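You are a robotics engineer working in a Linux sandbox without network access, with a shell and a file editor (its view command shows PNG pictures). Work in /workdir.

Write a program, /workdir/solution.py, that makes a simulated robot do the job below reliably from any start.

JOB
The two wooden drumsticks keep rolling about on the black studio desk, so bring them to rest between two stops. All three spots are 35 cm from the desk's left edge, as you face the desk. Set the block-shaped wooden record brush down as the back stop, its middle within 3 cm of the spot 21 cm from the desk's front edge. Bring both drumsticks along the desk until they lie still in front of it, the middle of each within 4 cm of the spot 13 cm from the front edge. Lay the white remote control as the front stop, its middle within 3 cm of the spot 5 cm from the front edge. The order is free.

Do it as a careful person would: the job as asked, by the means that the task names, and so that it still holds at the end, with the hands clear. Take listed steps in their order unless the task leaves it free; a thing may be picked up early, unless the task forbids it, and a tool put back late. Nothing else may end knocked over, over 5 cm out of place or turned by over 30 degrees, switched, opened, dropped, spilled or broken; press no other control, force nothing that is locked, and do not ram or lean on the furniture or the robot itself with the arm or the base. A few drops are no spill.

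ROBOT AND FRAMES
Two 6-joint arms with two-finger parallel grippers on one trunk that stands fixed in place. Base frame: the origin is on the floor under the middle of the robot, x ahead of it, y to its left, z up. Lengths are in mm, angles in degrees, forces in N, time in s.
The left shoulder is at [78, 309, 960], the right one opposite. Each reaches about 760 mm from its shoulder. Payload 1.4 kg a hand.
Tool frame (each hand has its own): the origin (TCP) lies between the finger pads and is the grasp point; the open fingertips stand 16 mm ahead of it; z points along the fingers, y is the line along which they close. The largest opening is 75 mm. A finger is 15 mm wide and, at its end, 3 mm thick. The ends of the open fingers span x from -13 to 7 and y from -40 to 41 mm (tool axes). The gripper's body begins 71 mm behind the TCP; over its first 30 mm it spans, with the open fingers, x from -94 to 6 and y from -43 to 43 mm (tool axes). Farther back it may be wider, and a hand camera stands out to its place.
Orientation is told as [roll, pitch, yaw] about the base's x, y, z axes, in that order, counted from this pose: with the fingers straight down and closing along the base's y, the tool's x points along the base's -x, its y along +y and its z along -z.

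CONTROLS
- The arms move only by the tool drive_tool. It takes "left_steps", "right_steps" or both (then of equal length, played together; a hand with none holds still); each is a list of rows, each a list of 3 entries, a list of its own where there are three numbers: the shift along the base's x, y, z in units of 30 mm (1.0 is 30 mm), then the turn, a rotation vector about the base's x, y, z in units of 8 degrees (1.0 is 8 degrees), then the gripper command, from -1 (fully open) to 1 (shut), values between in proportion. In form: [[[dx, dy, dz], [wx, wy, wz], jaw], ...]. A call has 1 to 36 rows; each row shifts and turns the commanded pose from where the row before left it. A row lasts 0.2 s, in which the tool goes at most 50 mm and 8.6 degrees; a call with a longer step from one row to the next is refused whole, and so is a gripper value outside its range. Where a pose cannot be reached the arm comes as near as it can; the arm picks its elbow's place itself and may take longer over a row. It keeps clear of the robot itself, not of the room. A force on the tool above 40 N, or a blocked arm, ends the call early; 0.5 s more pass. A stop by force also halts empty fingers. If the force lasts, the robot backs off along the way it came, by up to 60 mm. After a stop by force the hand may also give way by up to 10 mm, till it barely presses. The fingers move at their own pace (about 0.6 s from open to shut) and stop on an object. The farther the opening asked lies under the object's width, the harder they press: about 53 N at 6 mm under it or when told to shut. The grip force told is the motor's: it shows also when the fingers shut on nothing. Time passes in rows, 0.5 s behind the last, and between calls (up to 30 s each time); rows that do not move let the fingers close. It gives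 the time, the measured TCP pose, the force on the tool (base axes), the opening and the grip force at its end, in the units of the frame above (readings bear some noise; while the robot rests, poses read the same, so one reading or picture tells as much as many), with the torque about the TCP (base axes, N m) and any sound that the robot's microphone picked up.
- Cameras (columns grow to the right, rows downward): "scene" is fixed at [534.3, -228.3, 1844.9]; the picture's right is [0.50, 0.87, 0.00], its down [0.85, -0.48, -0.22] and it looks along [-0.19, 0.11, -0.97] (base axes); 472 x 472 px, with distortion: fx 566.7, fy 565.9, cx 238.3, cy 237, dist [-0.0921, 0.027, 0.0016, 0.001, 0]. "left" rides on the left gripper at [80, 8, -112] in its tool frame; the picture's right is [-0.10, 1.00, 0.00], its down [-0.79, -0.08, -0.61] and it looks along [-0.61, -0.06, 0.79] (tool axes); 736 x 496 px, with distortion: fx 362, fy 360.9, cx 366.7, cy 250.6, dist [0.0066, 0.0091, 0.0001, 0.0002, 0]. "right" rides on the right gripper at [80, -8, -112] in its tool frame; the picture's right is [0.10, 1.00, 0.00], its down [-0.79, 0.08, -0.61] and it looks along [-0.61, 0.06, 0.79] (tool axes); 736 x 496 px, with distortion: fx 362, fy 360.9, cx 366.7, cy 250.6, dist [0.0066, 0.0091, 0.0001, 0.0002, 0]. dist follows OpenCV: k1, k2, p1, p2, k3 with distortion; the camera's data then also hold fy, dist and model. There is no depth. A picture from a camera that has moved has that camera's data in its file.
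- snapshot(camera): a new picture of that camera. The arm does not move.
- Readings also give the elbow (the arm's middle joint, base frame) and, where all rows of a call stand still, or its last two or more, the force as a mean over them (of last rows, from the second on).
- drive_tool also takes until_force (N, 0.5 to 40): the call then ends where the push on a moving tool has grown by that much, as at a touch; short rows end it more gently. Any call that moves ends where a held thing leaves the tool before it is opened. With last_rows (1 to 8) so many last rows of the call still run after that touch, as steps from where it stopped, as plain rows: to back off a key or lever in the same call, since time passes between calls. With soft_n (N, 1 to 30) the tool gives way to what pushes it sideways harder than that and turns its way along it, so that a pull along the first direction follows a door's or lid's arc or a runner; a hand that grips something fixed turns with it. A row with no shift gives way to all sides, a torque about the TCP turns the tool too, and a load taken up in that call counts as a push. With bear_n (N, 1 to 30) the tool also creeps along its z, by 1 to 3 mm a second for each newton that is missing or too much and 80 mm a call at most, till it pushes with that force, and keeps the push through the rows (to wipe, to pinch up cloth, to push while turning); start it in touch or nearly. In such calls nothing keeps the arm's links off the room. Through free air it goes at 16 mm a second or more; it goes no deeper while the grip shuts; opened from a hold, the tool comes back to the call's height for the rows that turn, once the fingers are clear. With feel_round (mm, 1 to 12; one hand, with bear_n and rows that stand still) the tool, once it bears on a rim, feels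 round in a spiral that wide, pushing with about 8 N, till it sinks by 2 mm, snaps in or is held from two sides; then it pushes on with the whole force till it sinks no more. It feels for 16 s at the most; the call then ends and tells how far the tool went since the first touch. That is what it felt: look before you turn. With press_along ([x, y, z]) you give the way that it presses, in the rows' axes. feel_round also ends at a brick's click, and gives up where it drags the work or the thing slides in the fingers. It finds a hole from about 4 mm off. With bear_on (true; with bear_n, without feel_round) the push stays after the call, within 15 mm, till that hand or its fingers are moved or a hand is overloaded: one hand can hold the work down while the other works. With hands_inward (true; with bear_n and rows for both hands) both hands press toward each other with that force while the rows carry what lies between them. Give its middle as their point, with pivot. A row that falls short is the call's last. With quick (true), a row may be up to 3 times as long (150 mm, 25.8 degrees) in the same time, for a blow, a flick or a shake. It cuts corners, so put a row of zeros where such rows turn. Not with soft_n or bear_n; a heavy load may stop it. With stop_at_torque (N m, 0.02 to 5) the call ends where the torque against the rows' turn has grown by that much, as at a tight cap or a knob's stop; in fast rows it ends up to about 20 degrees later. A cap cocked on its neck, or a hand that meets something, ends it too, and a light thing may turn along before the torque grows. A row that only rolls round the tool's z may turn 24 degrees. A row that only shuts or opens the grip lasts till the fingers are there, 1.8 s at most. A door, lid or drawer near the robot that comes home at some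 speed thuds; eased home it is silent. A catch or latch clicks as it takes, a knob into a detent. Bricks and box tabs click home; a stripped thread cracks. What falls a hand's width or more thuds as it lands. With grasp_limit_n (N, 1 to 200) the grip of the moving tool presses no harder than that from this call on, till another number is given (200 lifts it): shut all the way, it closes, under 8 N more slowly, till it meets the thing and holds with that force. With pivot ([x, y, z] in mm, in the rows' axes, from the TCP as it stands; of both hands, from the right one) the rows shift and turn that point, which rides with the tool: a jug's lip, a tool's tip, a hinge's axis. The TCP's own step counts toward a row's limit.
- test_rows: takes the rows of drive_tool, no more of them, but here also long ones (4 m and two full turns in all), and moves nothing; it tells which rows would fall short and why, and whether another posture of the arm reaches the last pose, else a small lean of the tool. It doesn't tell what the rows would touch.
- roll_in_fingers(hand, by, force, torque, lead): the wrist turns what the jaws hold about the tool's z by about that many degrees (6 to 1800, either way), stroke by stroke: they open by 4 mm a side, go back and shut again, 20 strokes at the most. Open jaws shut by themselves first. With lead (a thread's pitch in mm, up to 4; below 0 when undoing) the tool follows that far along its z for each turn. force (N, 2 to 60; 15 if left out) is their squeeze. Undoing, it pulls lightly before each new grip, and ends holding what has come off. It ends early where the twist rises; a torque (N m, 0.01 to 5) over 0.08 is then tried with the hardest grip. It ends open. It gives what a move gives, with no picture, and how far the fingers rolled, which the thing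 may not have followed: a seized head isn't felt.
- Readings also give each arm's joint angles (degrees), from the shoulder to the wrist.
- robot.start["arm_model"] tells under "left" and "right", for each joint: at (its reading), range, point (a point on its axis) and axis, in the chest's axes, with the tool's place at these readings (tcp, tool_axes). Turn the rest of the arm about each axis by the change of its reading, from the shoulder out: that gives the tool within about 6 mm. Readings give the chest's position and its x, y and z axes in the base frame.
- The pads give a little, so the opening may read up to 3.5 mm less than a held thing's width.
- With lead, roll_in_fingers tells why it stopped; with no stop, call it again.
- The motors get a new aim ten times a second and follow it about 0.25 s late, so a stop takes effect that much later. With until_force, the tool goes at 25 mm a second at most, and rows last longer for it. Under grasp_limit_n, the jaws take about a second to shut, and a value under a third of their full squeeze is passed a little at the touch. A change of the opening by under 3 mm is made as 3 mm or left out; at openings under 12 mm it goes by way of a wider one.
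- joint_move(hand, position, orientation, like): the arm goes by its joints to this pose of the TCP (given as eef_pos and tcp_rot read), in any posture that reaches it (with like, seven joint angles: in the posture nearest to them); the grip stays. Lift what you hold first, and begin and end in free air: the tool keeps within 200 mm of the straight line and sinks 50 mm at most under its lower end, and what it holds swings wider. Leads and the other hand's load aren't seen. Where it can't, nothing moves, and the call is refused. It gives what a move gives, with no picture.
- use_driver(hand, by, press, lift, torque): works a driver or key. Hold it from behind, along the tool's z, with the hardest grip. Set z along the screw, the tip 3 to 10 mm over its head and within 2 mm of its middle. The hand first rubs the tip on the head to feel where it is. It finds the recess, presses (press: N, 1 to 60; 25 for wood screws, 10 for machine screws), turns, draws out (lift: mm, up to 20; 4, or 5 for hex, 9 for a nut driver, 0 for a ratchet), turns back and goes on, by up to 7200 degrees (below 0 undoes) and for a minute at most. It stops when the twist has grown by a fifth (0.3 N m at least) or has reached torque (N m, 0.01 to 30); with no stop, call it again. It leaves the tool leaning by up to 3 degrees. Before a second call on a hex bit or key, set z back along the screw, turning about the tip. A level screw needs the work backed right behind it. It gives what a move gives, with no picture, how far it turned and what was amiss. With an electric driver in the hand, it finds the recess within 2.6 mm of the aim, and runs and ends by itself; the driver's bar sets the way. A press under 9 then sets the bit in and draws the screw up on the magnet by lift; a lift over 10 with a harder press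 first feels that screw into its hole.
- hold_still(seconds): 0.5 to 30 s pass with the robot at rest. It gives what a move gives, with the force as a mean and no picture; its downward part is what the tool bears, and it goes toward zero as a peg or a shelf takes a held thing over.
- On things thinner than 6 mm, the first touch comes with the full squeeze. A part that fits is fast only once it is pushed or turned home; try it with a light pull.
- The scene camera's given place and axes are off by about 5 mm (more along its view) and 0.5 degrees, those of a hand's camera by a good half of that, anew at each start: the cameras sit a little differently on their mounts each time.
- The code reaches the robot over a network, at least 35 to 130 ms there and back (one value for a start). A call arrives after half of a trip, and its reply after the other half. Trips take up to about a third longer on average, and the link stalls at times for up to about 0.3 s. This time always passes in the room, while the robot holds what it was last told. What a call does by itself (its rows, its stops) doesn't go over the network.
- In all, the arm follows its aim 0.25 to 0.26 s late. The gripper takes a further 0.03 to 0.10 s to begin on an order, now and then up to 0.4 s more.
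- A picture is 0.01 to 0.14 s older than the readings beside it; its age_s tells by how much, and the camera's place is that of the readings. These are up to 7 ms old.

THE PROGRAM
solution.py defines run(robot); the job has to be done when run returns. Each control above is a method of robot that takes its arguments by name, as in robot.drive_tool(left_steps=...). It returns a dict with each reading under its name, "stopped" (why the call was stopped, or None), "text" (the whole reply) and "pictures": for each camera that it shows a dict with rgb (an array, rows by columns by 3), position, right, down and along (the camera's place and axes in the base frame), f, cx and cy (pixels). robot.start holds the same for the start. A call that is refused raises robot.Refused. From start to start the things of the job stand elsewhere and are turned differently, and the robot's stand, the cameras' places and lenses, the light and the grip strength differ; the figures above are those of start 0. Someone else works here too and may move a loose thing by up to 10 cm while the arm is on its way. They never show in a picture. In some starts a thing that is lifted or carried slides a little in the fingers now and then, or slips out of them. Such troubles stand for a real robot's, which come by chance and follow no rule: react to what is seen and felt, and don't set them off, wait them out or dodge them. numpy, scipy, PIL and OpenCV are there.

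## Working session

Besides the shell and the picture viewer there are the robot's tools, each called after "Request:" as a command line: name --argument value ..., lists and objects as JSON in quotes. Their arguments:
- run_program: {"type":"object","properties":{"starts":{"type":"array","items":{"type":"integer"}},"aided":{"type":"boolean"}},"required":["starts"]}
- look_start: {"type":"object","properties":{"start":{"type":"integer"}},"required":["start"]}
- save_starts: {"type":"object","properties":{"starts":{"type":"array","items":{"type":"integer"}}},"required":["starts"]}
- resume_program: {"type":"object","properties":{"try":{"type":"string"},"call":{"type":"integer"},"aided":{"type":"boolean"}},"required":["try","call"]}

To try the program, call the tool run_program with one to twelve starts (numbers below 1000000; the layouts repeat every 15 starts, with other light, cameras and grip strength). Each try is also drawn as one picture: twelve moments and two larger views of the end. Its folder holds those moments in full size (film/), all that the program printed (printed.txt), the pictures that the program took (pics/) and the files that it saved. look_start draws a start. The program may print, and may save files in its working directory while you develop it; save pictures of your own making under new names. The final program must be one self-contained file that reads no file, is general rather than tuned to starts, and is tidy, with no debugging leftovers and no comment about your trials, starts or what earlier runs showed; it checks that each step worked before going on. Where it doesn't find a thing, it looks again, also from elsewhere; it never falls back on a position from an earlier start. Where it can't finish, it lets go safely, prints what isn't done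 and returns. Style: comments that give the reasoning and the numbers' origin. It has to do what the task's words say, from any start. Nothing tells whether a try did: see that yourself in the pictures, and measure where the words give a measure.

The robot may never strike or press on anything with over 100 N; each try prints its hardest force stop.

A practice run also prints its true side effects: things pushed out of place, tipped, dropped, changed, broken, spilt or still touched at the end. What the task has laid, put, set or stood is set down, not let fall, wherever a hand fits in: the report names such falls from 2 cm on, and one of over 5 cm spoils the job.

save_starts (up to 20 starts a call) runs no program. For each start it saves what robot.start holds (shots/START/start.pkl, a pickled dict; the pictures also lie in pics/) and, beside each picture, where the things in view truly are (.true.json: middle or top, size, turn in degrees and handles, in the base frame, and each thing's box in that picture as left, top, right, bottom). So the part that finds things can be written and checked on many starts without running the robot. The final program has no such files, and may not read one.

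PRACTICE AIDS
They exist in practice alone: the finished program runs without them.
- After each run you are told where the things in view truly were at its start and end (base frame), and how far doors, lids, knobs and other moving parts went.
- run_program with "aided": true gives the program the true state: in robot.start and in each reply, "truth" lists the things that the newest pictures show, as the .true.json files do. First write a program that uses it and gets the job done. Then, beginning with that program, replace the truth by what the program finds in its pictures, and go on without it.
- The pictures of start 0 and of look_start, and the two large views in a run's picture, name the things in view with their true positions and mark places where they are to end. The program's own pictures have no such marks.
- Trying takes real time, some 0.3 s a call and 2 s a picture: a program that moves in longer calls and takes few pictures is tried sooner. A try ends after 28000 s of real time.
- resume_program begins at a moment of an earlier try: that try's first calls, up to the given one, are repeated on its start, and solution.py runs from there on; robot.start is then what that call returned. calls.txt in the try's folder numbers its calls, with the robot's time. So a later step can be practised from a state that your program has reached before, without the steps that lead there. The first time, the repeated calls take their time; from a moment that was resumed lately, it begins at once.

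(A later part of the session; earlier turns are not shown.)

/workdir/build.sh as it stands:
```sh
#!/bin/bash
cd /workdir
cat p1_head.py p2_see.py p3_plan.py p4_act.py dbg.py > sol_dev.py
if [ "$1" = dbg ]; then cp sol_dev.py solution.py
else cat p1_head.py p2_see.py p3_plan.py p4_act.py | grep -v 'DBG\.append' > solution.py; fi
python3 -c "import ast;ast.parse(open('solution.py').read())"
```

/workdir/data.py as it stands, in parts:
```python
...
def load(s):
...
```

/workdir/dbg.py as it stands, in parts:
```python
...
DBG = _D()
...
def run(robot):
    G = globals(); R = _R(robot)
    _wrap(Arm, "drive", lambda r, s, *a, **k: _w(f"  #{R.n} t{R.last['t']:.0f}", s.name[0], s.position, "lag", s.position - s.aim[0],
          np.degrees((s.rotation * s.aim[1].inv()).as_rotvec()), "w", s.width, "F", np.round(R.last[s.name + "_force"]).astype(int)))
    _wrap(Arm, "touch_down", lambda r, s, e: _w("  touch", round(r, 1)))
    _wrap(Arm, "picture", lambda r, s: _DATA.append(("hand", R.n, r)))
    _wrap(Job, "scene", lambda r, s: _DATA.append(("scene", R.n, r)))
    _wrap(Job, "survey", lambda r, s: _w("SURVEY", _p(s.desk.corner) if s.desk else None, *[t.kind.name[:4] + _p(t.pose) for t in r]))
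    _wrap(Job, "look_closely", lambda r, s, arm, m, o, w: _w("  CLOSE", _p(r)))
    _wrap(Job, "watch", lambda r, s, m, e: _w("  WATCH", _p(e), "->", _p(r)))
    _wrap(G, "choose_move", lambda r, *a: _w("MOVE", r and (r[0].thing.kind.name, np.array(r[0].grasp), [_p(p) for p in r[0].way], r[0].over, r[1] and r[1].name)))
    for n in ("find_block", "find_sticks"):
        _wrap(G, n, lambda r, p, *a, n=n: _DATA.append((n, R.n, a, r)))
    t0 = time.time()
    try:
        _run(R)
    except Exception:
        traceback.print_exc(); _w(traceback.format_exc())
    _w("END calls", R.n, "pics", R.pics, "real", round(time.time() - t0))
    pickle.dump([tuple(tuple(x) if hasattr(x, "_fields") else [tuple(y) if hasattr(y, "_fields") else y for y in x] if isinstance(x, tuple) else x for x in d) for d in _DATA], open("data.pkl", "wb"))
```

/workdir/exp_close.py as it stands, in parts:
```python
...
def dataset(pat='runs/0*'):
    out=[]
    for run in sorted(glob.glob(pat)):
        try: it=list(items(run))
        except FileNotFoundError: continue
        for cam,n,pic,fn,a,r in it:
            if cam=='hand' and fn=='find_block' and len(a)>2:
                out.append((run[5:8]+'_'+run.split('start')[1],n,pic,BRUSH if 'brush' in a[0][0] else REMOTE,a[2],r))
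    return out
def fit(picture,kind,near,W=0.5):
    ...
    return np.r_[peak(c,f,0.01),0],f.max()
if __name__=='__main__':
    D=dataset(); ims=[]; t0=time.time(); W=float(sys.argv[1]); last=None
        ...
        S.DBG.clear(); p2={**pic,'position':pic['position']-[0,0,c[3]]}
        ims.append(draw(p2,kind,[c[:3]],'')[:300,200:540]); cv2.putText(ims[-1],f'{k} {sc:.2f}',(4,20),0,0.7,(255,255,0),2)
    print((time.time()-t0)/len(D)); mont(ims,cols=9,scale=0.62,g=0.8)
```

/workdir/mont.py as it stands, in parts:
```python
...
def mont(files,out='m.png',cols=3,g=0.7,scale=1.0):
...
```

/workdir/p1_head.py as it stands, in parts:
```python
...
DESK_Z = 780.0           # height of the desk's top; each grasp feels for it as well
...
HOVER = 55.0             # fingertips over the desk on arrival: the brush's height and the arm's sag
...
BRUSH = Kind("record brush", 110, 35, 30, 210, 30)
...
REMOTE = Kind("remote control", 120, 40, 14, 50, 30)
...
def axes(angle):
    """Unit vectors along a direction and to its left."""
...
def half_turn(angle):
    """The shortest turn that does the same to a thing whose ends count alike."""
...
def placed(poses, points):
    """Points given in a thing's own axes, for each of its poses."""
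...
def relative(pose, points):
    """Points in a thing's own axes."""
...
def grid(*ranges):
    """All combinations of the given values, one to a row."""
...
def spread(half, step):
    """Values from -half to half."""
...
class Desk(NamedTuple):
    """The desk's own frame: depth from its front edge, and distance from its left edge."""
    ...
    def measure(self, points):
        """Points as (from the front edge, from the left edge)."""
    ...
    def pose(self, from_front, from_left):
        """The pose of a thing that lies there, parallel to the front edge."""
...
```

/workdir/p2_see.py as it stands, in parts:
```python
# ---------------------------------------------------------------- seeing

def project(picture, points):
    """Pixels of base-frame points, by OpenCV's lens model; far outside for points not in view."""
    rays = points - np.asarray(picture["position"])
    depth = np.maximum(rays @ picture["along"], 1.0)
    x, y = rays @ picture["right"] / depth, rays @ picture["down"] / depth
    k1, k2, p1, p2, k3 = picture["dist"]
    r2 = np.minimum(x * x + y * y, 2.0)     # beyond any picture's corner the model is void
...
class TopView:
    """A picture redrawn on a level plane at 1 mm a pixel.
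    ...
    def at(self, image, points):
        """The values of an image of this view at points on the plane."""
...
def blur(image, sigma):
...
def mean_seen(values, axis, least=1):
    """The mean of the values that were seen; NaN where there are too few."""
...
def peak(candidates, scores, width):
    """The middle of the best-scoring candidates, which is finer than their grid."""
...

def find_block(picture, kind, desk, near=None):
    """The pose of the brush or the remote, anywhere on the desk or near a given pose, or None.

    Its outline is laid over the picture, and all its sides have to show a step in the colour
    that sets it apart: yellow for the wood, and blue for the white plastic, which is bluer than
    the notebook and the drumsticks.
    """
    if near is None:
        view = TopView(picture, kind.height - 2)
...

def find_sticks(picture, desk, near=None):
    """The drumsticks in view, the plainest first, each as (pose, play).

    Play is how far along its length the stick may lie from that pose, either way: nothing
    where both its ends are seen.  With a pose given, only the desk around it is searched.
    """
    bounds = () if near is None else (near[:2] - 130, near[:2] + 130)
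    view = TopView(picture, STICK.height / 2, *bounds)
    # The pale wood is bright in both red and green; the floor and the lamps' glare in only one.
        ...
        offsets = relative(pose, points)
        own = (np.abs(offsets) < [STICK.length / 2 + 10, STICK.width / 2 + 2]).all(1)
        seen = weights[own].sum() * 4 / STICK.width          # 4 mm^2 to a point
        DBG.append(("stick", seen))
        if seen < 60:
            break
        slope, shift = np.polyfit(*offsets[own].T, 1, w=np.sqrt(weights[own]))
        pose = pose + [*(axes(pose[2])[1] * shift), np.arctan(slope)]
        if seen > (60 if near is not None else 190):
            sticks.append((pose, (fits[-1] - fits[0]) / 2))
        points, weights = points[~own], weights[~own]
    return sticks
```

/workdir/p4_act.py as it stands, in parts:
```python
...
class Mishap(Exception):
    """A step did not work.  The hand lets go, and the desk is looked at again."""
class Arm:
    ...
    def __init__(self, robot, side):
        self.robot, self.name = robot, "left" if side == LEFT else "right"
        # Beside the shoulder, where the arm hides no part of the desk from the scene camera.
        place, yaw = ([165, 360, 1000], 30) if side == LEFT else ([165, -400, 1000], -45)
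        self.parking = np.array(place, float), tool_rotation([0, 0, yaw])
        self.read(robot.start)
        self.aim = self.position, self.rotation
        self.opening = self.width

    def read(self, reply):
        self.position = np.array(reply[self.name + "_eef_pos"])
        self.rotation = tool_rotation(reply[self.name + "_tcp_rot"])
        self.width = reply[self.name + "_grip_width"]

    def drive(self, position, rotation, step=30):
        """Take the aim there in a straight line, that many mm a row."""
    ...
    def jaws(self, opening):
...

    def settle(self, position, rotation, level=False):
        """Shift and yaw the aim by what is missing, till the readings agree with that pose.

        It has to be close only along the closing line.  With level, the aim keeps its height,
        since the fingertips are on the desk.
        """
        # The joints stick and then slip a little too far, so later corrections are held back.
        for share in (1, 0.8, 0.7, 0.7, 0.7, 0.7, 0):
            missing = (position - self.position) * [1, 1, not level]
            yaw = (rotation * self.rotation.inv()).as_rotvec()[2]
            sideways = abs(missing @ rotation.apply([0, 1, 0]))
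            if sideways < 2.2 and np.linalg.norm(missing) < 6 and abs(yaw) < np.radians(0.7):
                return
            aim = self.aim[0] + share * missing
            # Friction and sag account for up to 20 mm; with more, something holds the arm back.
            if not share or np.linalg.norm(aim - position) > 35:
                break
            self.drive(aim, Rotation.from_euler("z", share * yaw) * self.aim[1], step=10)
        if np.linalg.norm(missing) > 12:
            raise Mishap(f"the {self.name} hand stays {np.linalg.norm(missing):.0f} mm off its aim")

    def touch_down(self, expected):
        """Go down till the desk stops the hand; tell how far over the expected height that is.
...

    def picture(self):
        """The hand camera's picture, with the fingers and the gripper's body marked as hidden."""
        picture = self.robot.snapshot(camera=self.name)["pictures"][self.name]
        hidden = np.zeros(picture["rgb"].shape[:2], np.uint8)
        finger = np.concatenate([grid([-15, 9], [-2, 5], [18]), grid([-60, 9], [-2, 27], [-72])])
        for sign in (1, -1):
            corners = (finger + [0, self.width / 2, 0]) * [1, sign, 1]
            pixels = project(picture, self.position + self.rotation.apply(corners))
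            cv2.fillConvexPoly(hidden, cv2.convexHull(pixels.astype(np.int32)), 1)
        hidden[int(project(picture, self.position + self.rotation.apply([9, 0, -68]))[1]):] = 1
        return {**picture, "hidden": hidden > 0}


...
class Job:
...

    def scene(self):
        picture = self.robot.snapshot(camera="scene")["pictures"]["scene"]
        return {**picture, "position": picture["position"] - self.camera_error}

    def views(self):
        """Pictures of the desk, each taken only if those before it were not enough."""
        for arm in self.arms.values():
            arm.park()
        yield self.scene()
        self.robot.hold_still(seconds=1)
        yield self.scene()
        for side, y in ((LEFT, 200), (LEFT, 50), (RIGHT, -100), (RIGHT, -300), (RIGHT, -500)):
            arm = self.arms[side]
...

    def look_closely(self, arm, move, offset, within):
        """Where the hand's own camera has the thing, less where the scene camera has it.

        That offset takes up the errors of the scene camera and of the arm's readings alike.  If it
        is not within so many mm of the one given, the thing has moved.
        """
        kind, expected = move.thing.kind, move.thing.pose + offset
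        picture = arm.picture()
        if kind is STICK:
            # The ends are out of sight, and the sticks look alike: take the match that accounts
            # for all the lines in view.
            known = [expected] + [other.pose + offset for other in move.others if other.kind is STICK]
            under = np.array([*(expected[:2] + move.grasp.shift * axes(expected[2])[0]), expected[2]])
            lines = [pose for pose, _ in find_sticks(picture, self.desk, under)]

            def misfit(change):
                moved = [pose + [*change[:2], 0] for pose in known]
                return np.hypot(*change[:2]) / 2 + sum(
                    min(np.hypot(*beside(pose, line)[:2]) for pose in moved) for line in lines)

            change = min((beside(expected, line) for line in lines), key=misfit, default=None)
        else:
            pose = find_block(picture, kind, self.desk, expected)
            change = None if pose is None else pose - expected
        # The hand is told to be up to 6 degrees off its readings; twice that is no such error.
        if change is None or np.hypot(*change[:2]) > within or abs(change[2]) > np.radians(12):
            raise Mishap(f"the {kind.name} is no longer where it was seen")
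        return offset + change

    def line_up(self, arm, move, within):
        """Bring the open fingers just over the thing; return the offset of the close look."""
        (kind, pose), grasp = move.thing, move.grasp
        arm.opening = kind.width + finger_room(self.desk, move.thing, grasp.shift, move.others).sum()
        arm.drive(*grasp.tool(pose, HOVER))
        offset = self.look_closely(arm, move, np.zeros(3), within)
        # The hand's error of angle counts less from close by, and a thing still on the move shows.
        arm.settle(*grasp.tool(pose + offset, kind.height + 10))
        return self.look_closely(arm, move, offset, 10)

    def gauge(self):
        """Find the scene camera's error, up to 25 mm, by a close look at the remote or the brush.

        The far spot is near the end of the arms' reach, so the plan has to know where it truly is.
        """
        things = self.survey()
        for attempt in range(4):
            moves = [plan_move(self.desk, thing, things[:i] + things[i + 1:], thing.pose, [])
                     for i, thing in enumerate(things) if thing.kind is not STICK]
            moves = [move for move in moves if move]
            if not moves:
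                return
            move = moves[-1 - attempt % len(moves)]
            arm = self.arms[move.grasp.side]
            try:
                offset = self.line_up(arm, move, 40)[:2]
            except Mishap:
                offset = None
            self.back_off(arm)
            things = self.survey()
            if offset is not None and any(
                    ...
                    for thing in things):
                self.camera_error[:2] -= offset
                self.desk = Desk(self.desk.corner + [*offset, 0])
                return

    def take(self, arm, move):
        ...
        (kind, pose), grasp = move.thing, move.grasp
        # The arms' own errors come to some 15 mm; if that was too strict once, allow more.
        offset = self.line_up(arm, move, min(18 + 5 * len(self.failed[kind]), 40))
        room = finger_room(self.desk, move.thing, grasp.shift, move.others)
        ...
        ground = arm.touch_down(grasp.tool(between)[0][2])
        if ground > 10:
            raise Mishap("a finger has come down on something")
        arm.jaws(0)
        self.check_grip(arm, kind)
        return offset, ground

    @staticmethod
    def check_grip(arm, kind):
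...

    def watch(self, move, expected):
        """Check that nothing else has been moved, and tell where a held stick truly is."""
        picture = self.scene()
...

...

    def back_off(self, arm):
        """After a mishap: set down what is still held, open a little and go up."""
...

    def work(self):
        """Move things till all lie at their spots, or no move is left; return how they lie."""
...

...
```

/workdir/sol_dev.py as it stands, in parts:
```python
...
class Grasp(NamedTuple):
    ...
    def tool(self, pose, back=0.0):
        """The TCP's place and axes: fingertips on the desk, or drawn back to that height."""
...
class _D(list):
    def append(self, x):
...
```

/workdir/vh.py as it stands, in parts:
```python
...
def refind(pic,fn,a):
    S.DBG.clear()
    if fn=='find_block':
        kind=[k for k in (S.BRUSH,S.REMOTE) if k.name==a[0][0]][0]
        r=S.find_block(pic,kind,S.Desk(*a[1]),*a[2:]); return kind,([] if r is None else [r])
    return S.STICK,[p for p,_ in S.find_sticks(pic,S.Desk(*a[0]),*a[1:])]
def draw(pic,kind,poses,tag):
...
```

View /workdir/m.png

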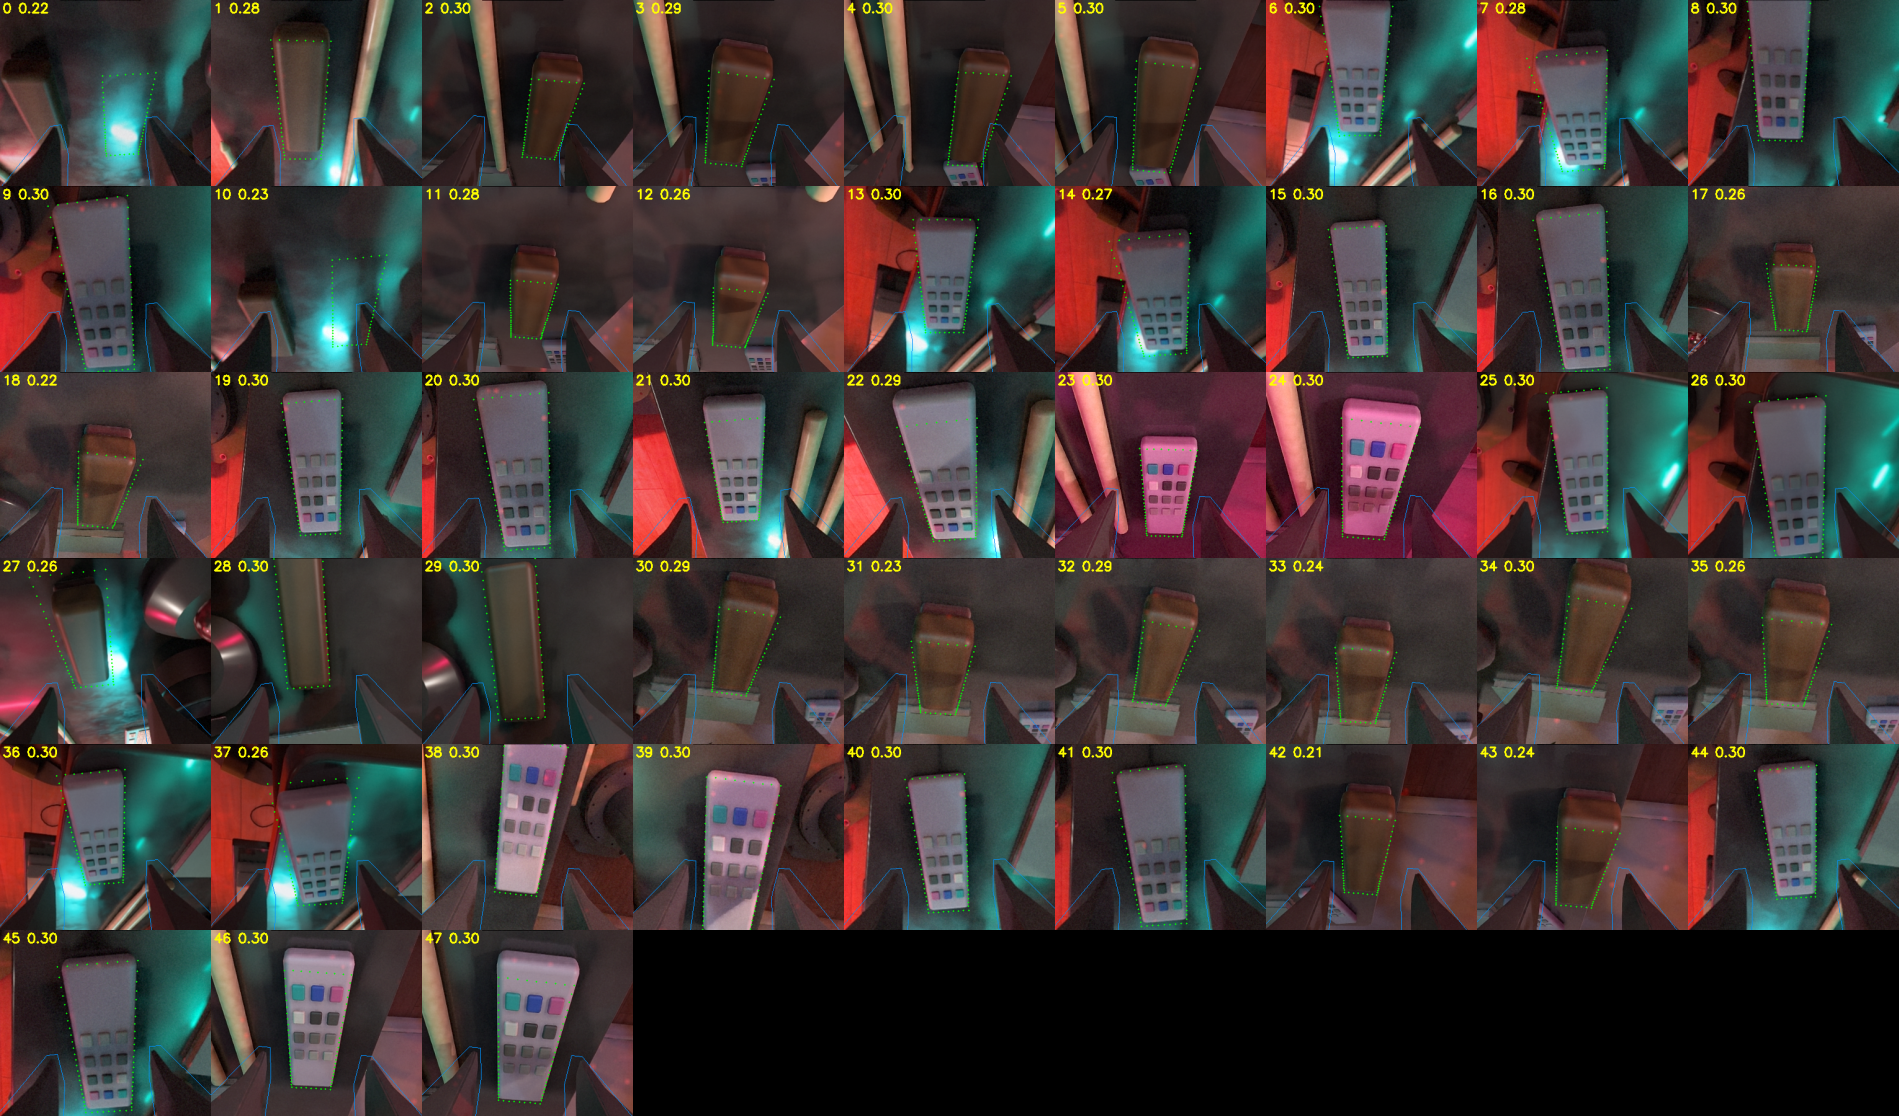

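```bash
cd /workdir && cat > exp2.py <<'E'
from exp_close import *
def fit2(picture,kind,near,V,across=33):
    top=kind.height-4
    view=TopView(picture,top,near[:2]-170,near[:2]+170)
    half=np.array([kind.length,kind.width])/2
    rim=np.concatenate([grid(np.linspace(-0.8,0.8,10),[1]),grid(np.linspace(-0.8,0.8,10),[-1]),grid([1],np.linspace(-0.5,0.5,10)),grid([-1],np.linspace(-0.5,0.5,10))])
    outward=np.trunc(rim); eye=view.eye
    tint=np.float32([0.55,0.8,-1] if kind is BRUSH else [0.1,-0.8,1])
    N=lambda x:np.linalg.norm(x,axis=-1)
    def scores(poses,w,image,margins):
        edge=rim*half*[1,w]
        inner,outer,beyond=(placed(poses,edge+outward*margins*k) for k in (-1,1,3))
        to_eye=eye[:2]-outer
        faces=np.sum(to_eye*(outer-inner),-1,keepdims=True)>0
        foot=faces*to_eye*top/(eye[2]+top)*0.8
        i,o,b=view.at(image,inner),view.at(image,outer+foot),view.at(image,beyond+foot)
        b=np.where(np.isnan(b),o,b)
        mean=mean_seen(i,1)[:,None]
        if V==0: st=np.clip(.5*(N(i-o)-N(o-b))+.5*((i-o)@tint),-.2,.3)
        if V==1: st=np.clip(.5*(N(i-o)-N(o-b))+.5*((i-o)@tint)-.5*N(i-mean),-.3,.4)
        if V==2: st=np.clip(N(i-o)-N(o-b)-.5*N(i-mean),-.3,.5)
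        if V==3: st=np.clip(.5*(N(i-o)-N(o-b))+.5*((i-o)@tint-np.abs((o-b)@tint))-.3*N(i-mean),-.3,.4)
        if V==4: st=np.clip(i.min(-1)-o.min(-1),-.6,.6)
        if V==5: st=np.clip(np.maximum(i.min(-1)-o.min(-1),i[...,0]-o[...,0]+0*N(i-o))-.3*N(i-mean),-.6,.6)
        if V==6: st=np.clip((N(i-o)-N(o-b))*.5+.5*(i.min(-1)-o.min(-1))-.3*N(i-mean),-.5,.5)
        sides=mean_seen(st.reshape(len(poses),4,-1),2,least=4)
        ends=np.nan_to_num(mean_seen(sides[:,2:],1))
        return np.nan_to_num((sides[:,:2].mean(1)+sides[:,:2].min(1)+ends)/3,nan=-1)
    def search(c,image,margins,ws,a,b,t):
        poses=np.c_[placed(c,grid(a,b)).repeat(len(t),0),np.tile(c[2]+np.radians(t),len(a)*len(b))]
        return poses,np.max([scores(poses,w,image,margins) for w in ws],0)
    c,f=search(near,blur(view.colours,1.2),[8,3.5],(0.85,1.02),spread(48,8),spread(across,3),spread(12,3))
    c,f=search(c[f.argmax()],blur(view.colours,0.7),[7,2],(0.82,0.91,1,1.09),spread(16,2),spread(4,1),spread(4,1))
    return peak(c,f,0.01),f.max()
if __name__=='__main__':
  D=dataset(); ref=[fit(p,k,n)[0][:3] for _,_,p,k,n,_ in D]
  for kind,Vs in ((BRUSH,(1,2,3)),(REMOTE,(1,4,6))):
    for V in Vs:
        T=[];F=[];bad=[];real=[]
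        for k,(run,n,pic,kd,near,old) in enumerate(D):
            if kd is not kind: continue
            if k in (0,10): real.append(round(fit2(pic,kind,near,V,18)[1],2)); continue
            c,sc=fit2(pic,kind,near,V,57); T.append(sc)
            e=relative(ref[k],c[:2])
            if abs(e[1])>3.5 or abs(e[0])>15 or abs(c[2]-ref[k][2])>0.07: bad.append((k,*np.round(e).astype(int).tolist(),round(np.degrees(c[2]-ref[k][2]))))
            F+=[fit2(pic,kind,ref[k]+[*(axes(near[2])[1]*d),0],V,18)[1] for d in (-60,60)]
        print(kind.name,V,'true',np.sort(T)[:6].round(2)*100,'false',np.quantile(F,[.5,.75,.9,1])*100,real,bad,flush=True)
E
time python3 exp2.py
```

```text
record brush 1 true [11. 16. 17. 17. 18. 18.] false [ 8.2 11.  16.3 33.9] [np.float64(-0.01), np.float64(0.03)] [(27, -55, -67, -6)]
record brush 2 true [16. 20. 23. 23. 23. 24.] false [19.  21.9 25.5 49.5] [np.float64(0.14), np.float64(0.15)] [(1, -8, -61, 6), (3, -4, -33, 0), (4, -6, -78, -2), (5, 3, -33, -1), (12, -27, -1, -2), (17, -14, -31, -4), (18, -9, -31, -2), (27, -53, -65, -10), (42, -3, -29, 1)]
record brush 3 true [17. 17. 19. 19. 19. 23.] false [10.2 13.2 16.1 38.2] [np.float64(0.02), np.float64(0.07)] [(27, -34, 1, 0)]
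remote control 1 true [23. 25. 25. 33. 34. 35.] false [ 7.1 13.  18.  26.7] [] []
remote control 4 true [55. 56. 58. 60. 60. 60.] false [26.5 29.5 32.  52.1] [] []
remote control 6 true [35. 40. 41. 48. 50. 50.] false [14.3 18.7 23.6 28.3] [] []
real	1m51.526s
user	1m52.052s
sys	0m0.508s
```

```bash
cd /workdir && python3 - <<'E'
s=open('p2_see.py').read()
a=s.index('def find_block('); b=s.index('def find_sticks(')
s=s[:a]+'''def rim_values(view, image, kind, poses, offsets, width=1.0):
    """An image's values along a block's four sides, for each pose: [poses, 4 sides, 8 points].

    There is one such array for each offset, which is in mm outward from the (ends, long sides).
    """
    sides = [grid(spread(0.8, 0.23), [sign]) for sign in (1, -1)]
    ends = [grid([sign], spread(0.55, 0.157)) for sign in (1, -1)]
    rim = np.concatenate(sides + ends)
    outward = np.trunc(rim)
    values = []
    for offset in offsets:
        points = placed(poses, rim * [kind.length / 2, width * kind.width / 2] + outward * offset)
        if offset[0] > 0:
            # A side that faces the camera shows below the top, shifted towards the camera's foot.
            to_eye = view.eye[:2] - points
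            normals = placed(poses * [0, 0, 1], outward)
            faces_eye = np.sum(to_eye * normals, -1, keepdims=True) > 0
            points = points + faces_eye * to_eye * 0.65 * kind.height / (view.eye[2] + kind.height)
        values.append(view.at(image, points.reshape(len(poses), 4, 8, 2)))
    return values


def turned_about(pose, along, across, degrees):
    """Poses around a pose: all combinations of these shifts in its own axes and these turns."""
    changes = grid(along, across, np.radians(degrees))
    return np.column_stack([placed(pose, changes[:, :2]), pose[2] + changes[:, 2]])


def find_block(picture, kind, desk):
    """The pose of the brush or the remote, anywhere on the desk, or None.

    Its outline is laid over the picture, and all its sides have to show a step in the colour
    that sets it apart: yellow for the wood, and blue for the white plastic, which is bluer than
    the notebook and the drumsticks.
    """
    view = TopView(picture, kind.height - 2)
    colour = view.colours @ (YELLOW if kind is BRUSH else BLUE)
    if kind is BRUSH:
        colour[(desk.measure(view.points) < 0).any(-1)] = np.nan   # the floor is brown too

    def scores(poses, image, margins):
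        inner, outer = rim_values(view, image, kind, poses, np.outer([-1, 1], margins))
        sides = mean_seen(np.clip(inner - outer, -0.5, 0.5), 2, least=3)
        # A side out of sight counts as half as plain as the others; two are too many.
        sides = np.where(np.isnan(sides), mean_seen(sides, 1, least=3)[:, None] / 2, sides)
        return np.nan_to_num((sides.mean(1) + sides.min(1)) / 2, nan=-1)

    rough, fine = blur(colour, 2.5), blur(colour, 1.2)
    poses = turned_about(desk.corner, np.arange(0, 290, 7), -np.arange(20, 800, 7), np.arange(0, 180, 10))
    found = np.concatenate([scores(part, rough, [7, 7]) for part in np.array_split(poses, 20)])
    poses = turned_about(poses[found.argmax()], spread(10, 1), spread(10, 1), spread(10, 1))
    found = scores(poses, fine, [6, 4])
    DBG.append((kind.name, found.max()))
    return peak(poses, found, 0.012) if found.max() > 0.24 else None


def find_block_closely(picture, kind, near):
    """The pose of the brush or the remote near a given pose, in a hand's picture, or None.

    From there the lamps glare on the desk and on the wood, so colour alone does not do: an edge
    also has to be sharp, with an even colour along its inside.  The width is left free, since
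    a few mm of error in the hand's height change it by a tenth.
    """
    view = TopView(picture, kind.height - 4, near[:2] - 170, near[:2] + 170)

    def tint(colours):
        return colours @ YELLOW if kind is BRUSH else colours.min(-1)

    def change(a, b):
        return np.linalg.norm(a - b, axis=-1)

    def scores(poses, image, margins, width):
        inner, outer, beyond = rim_values(view, image, kind, poses, np.outer([-1, 1, 3], margins), width)
        beyond = np.where(np.isnan(beyond), outer, beyond)
        usual = mean_seen(inner, (1, 2))[:, None, None]
        step = change(inner, outer) + tint(inner) - tint(outer)
        slope = change(outer, beyond) + np.abs(tint(outer) - tint(beyond))
        edge = np.clip((step - slope) / 2 - 0.3 * change(inner, usual), -0.3, 0.4)
        sides = mean_seen(edge, 2, least=3)
        ends = np.nan_to_num(mean_seen(sides[:, 2:], 1))
        return np.nan_to_num((sides[:, :2].mean(1) + sides[:, :2].min(1) + ends) / 3, nan=-1)

    rough, fine = blur(view.colours, 1.2), blur(view.colours, 0.7)
    poses = turned_about(near, spread(48, 8), spread(57, 3), spread(12, 3))
    found = np.max([scores(poses, rough, [8, 3.5], width) for width in (0.85, 1.02)], 0)
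    poses = turned_about(poses[found.argmax()], spread(16, 2), spread(4, 1), spread(4, 1))
    found = np.max([scores(poses, fine, [7, 2], width) for width in (0.82, 0.91, 1, 1.09)], 0)
    DBG.append((kind.name, found.max()))
    return peak(poses, found, 0.01) if found.max() > (0.12 if kind is BRUSH else 0.2) else None


'''+s[b:]
s=s.replace('''# ---------------------------------------------------------------- seeing
''','''# ---------------------------------------------------------------- seeing

# Weights of the logarithms of red, green and blue.  Their sums are above zero because both
# things are also lighter than the desk.
YELLOW = np.float32([0.55, 0.8, -1])
BLUE = np.float32([0.1, -0.8, 1])

''')
s=s.replace("if seen > (60 if near is not None else 190):","if near is not None or seen > 110:")
open('p2_see.py','w').write(s)

s=open('p4_act.py').read()
s=s.replace('''        self.width = reply[self.name + "_grip_width"]
''','''        self.width = reply[self.name + "_grip_width"]
        self.elbow = np.array(reply[self.name + "_elbow"])
''').replace('''        self.read(robot.start)
''','''        self.shoulder = np.array([78, 309 * side, 960])
        self.read(robot.start)
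''')
s=s.replace('''    def picture(self):''','''    def limbs(self):
        """The arm as rods (end, end, radius) that enclose it."""
        wrist, hand, camera, fingers = self.position + self.rotation.apply(
            [[-44, 0, -240], [-44, 0, -110], [80, 0, -112], [-10, 0, -10]])
        return [(self.shoulder, self.elbow, 60), (self.elbow, wrist, 55), (wrist, hand, 62),
                (hand, camera, 40), (hand, fingers, 30)]

    def picture(self):''')
s=s.replace('''    def scene(self):
        picture = self.robot.snapshot(camera="scene")["pictures"]["scene"]
        return {**picture, "position": picture["position"] - self.camera_error}
''','''    def scene(self):
        """The scene camera's picture, with the arms marked as hidden."""
        picture = self.robot.snapshot(camera="scene")["pictures"]["scene"]
        picture = {**picture, "position": picture["position"] - self.camera_error}
        hidden = np.zeros(picture["rgb"].shape[:2], np.uint8)
        for arm in self.arms.values():
            for *ends, radius in arm.limbs():
                pixels = project(picture, np.array(ends)).astype(int).tolist()
                distance = np.linalg.norm(ends - picture["position"], axis=1).min()
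                cv2.line(hidden, *pixels, 1, int(2 * radius * picture["f"] / distance))
        return {**picture, "hidden": hidden > 0}
''')
s=s.replace('''    def look_closely(self, arm, move, offset, within):
        """Where the hand's own camera has the thing, less where the scene camera has it.

        That offset takes up the errors of the scene camera and of the arm's readings alike.  If it
        is not within so many mm of the one given, the thing has moved.
        """''','''    def look_closely(self, arm, move, offset, within):
        """Where the hand's own camera has the thing, less where the scene camera has it.

        That offset takes up the errors of the scene camera and of the arm's readings alike.  If it
        differs from the one given by more than so many mm sideways, the thing has moved.
        """''')
s=s.replace('''            pose = find_block(picture, kind, self.desk, expected)
            change = None if pose is None else pose - expected
        # The hand is told to be up to 6 degrees off its readings; twice that is no such error.
        if change is None or np.hypot(*change[:2]) > within or abs(change[2]) > np.radians(12):
            raise Mishap(f"the {kind.name} is no longer where it was seen")
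        return offset + change
''','''            pose = find_block_closely(picture, kind, expected)
            change = None if pose is None else pose - expected
        if change is not None:
            # Lengthways the slanted view is no truer than the scene camera, so it counts half.
            along, across = relative(expected, (expected + change)[:2])
            # The hand is up to 6 degrees off its readings; twice that is no such error.
            if abs(across) < within and abs(along) < within + 18 and abs(change[2]) < np.radians(12):
                return offset + change - [*(axes(expected[2])[0] * along / 2), 0]
        raise Mishap(f"the {kind.name} is no longer where it was seen")
''')
s=s.replace("return self.look_closely(arm, move, offset, 10)","return self.look_closely(arm, move, offset, 7)")
s=s.replace('''                offset = self.line_up(arm, move, 40)[:2]''','''                offset = self.line_up(arm, move, 35)[0]''')
s=s.replace('''                self.camera_error[:2] -= offset
                self.desk = Desk(self.desk.corner + [*offset, 0])''','''                self.camera_error[0] -= offset
                self.desk = Desk(self.desk.corner + [offset, 0, 0])''')
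s=s.replace('''"""Find the scene camera's error, up to 25 mm, by a close look at the remote or the brush.''','''"""Find the scene camera's error along x by a close look at the remote or the brush.''')
s=s.replace("min(18 + 5 * len(self.failed[kind]), 40)","min(15 + 4 * len(self.failed[kind]), 35)")
s=s.replace("        if ground > 10:\n","        if ground > 11:\n")
a=s.index('    def back_off(self'); b=s.index('    def work(self')
s=s[:a]+'''    def back_off(self, arm, move):
        """Set down what is surely still held, open a little and go up.

        Fingers that have lost the remote must not go down again: they would press its keys.
        """
        if arm.opening == 0:
            arm.jaws(0)     # lasts till the fingers have stopped
            if holds(arm, move.thing.kind):
                arm.touch_down(move.grasp.tool(move.way[0])[0][2])
            arm.jaws(min(arm.width + 14, 75) if arm.width > 5 else 1)
        height = max(DESK_Z + 30 + HOVER - arm.position[2], 0)
        arm.drive(arm.position + [0, 0, height], arm.aim[1], step=10)

'''+s[b:]
s=s.replace("self.back_off(arm)","self.back_off(arm, move)")
a=s.index('    @staticmethod'); b=s.index('    def watch(self')
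s=s[:a]+s[b:]
s=s.replace("self.check_grip(arm, kind)","arm.check_grip(kind)").replace("holds(arm, move.thing.kind)","arm.holds(move.thing.kind)")
s=s.replace('''    def settle(self''','''    def holds(self, kind):
        return -4.5 < self.width - kind.width < 3.5      # the pads give by up to 3.5 mm

    def check_grip(self, kind):
        if not self.holds(kind):
            raise Mishap(f"the fingers stand {self.width:.0f} mm apart, not on the {kind.name}")

    def settle(self''')
open('p4_act.py','w').write(s)
s=open('dbg.py').read()
s=s.replace('("find_block", "find_sticks")','("find_block", "find_block_closely", "find_sticks")')
open('dbg.py','w').write(s)
s=open('vh.py').read()
s=s.replace("if fn=='find_block':","if fn.startswith('find_block'):").replace("r=S.find_block(pic,kind,S.Desk(*a[1]),*a[2:]);","r=S.find_block(pic,kind,S.Desk(*a[1])) if fn=='find_block' and len(a)==2 else S.find_block_closely(pic,kind,a[-1]);")
open('vh.py','w').write(s)
s=open('exp_close.py').read()
s=s.replace("if cam=='hand' and fn=='find_block' and len(a)>2:","if cam=='hand' and (fn=='find_block' and len(a)>2 or fn=='find_block_closely'):").replace("REMOTE,a[2],r))","REMOTE,a[-1],r))")
open('exp_close.py','w').write(s)
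E
cat > t_close.py <<'E'
from exp_close import *
D=dataset(sys.argv[1]); ims=[]; last=None; SC={BRUSH:[],REMOTE:[]}
for k,(run,n,pic,kind,near,old) in enumerate(D):
    S.DBG.clear(); c=S.find_block_closely(pic,kind,near); sc=S.DBG[0][1]; SC[kind].append(sc)
    if c is None: print(k,run,n,kind.name,'none',round(sc,2))
    else:
        e=np.r_[relative(near,c[:2]),np.degrees(c[2]-near[2])]
        pair=np.zeros(3) if last is None or last[0]!=(run,kind) or n-last[1]>6 else np.r_[relative(last[2][:3],c[:2]),np.degrees(c[2]-last[2][2])]
        if abs(pair[1])>3.5 or abs(pair[0])>10 or abs(e[1])>12 or sc<(0.17 if kind is BRUSH else 0.27): print(k,run,n,kind.name[:4],round(sc,2),e,pair)
        last=((run,kind),n,c)
    S.DBG.clear()
    if len(sys.argv)<3 or kind is BRUSH:
        ims.append(draw(pic,kind,[] if c is None else [c],'')[:300,200:540]); cv2.putText(ims[-1],f'{k} {sc:.2f}',(4,20),0,0.7,(255,255,0),2)
for k in SC: print(k.name,np.sort(SC[k])[:10]*100)
mont(ims,cols=10,scale=0.5,g=0.8)
E
./build.sh dbg; python3 t_close.py 'runs/0*' & python3 - <<'E'
from data import *; import sol_dev as S
np.set_printoptions(precision=2,suppress=True,linewidth=200)
B=[];R=[];T3=[];E=[]
for s in range(0,75,1):
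    d,T=load(s); p=d['pictures']['scene']; desk=S.Desk(np.array([351,296+T['dy'],0.])); S.DBG.clear()
    b=S.find_block(p,S.BRUSH,desk); r=S.find_block(p,S.REMOTE,desk); st=S.find_sticks(p,desk)
    v=[x for _,x in S.DBG]; B.append(v[0]); R.append(v[1]); T3.append(v[4] if len(v)>4 else 0)
    for q,t,n in ((b,T['brush'],0),(r,T['remote'],1)):
        if q is not None and (np.linalg.norm(q[:2]-t[:2])>25 or abs(np.degrees(S.half_turn(q[2]-np.radians(t[2]))))>3): print(s,n,q,t,v[n])
print(np.sort(B)[:12],np.sort(R)[:14],np.sort(T3)[-8:])
E
wait
```

```text
0 008_101 5 reco 0.37 [-18.5  54.4  -3.4] [0. 0. 0.]
1 008_101 65 reco 0.25 [ 6.9 12.6 -6.5] [0. 0. 0.]
2 008_101 70 reco 0.39 [14.2 19.2  0.3] [6.5 7.3 6.9]
4 008_101 144 reco 0.39 [15.1 18.9  1.3] [0. 0. 0.]
10 009_101 13 record brush none 0.11
12 009_101 20 reco 0.24 [-23.9   0.   -0.9] [-27.7  -0.6   0.7]
18 009_105 15 reco 0.17 [ 1.4 -1.3 -0.7] [-0.8 -0.9 -0.9]
27 009_112 14 reco 0.15 [ 4.4  8.  -1. ] [0. 0. 0.]
28 009_112 19 reco 0.36 [-17.   -6.1  -1. ] [-21.1 -14.6  -0.1]
34 009_112 68 reco 0.32 [-8.4 -3.4 -3.8] [9.3 3.8 0.1]
record brush [10.9 15.2 16.8 17.7 18.8 19.6 23.1 23.6 24.1 25.4]
remote control [28.4 29.2 30.1 38.2 39.8 39.9 40.  40.  40.  40. ]
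27 1 [384.09 140.09   1.97] [389. 139. 110.] 0.25089002028107643
[0.3  0.3  0.31 0.33 0.34 0.35 0.36 0.36 0.37 0.37 0.37 0.38] [0.13 0.14 0.18 0.2  0.24 0.25 0.33 0.34 0.35 0.35 0.35 0.36 0.37 0.38] [286.1  293.95 380.28 390.62 394.56 404.62 409.96 419.02]
```

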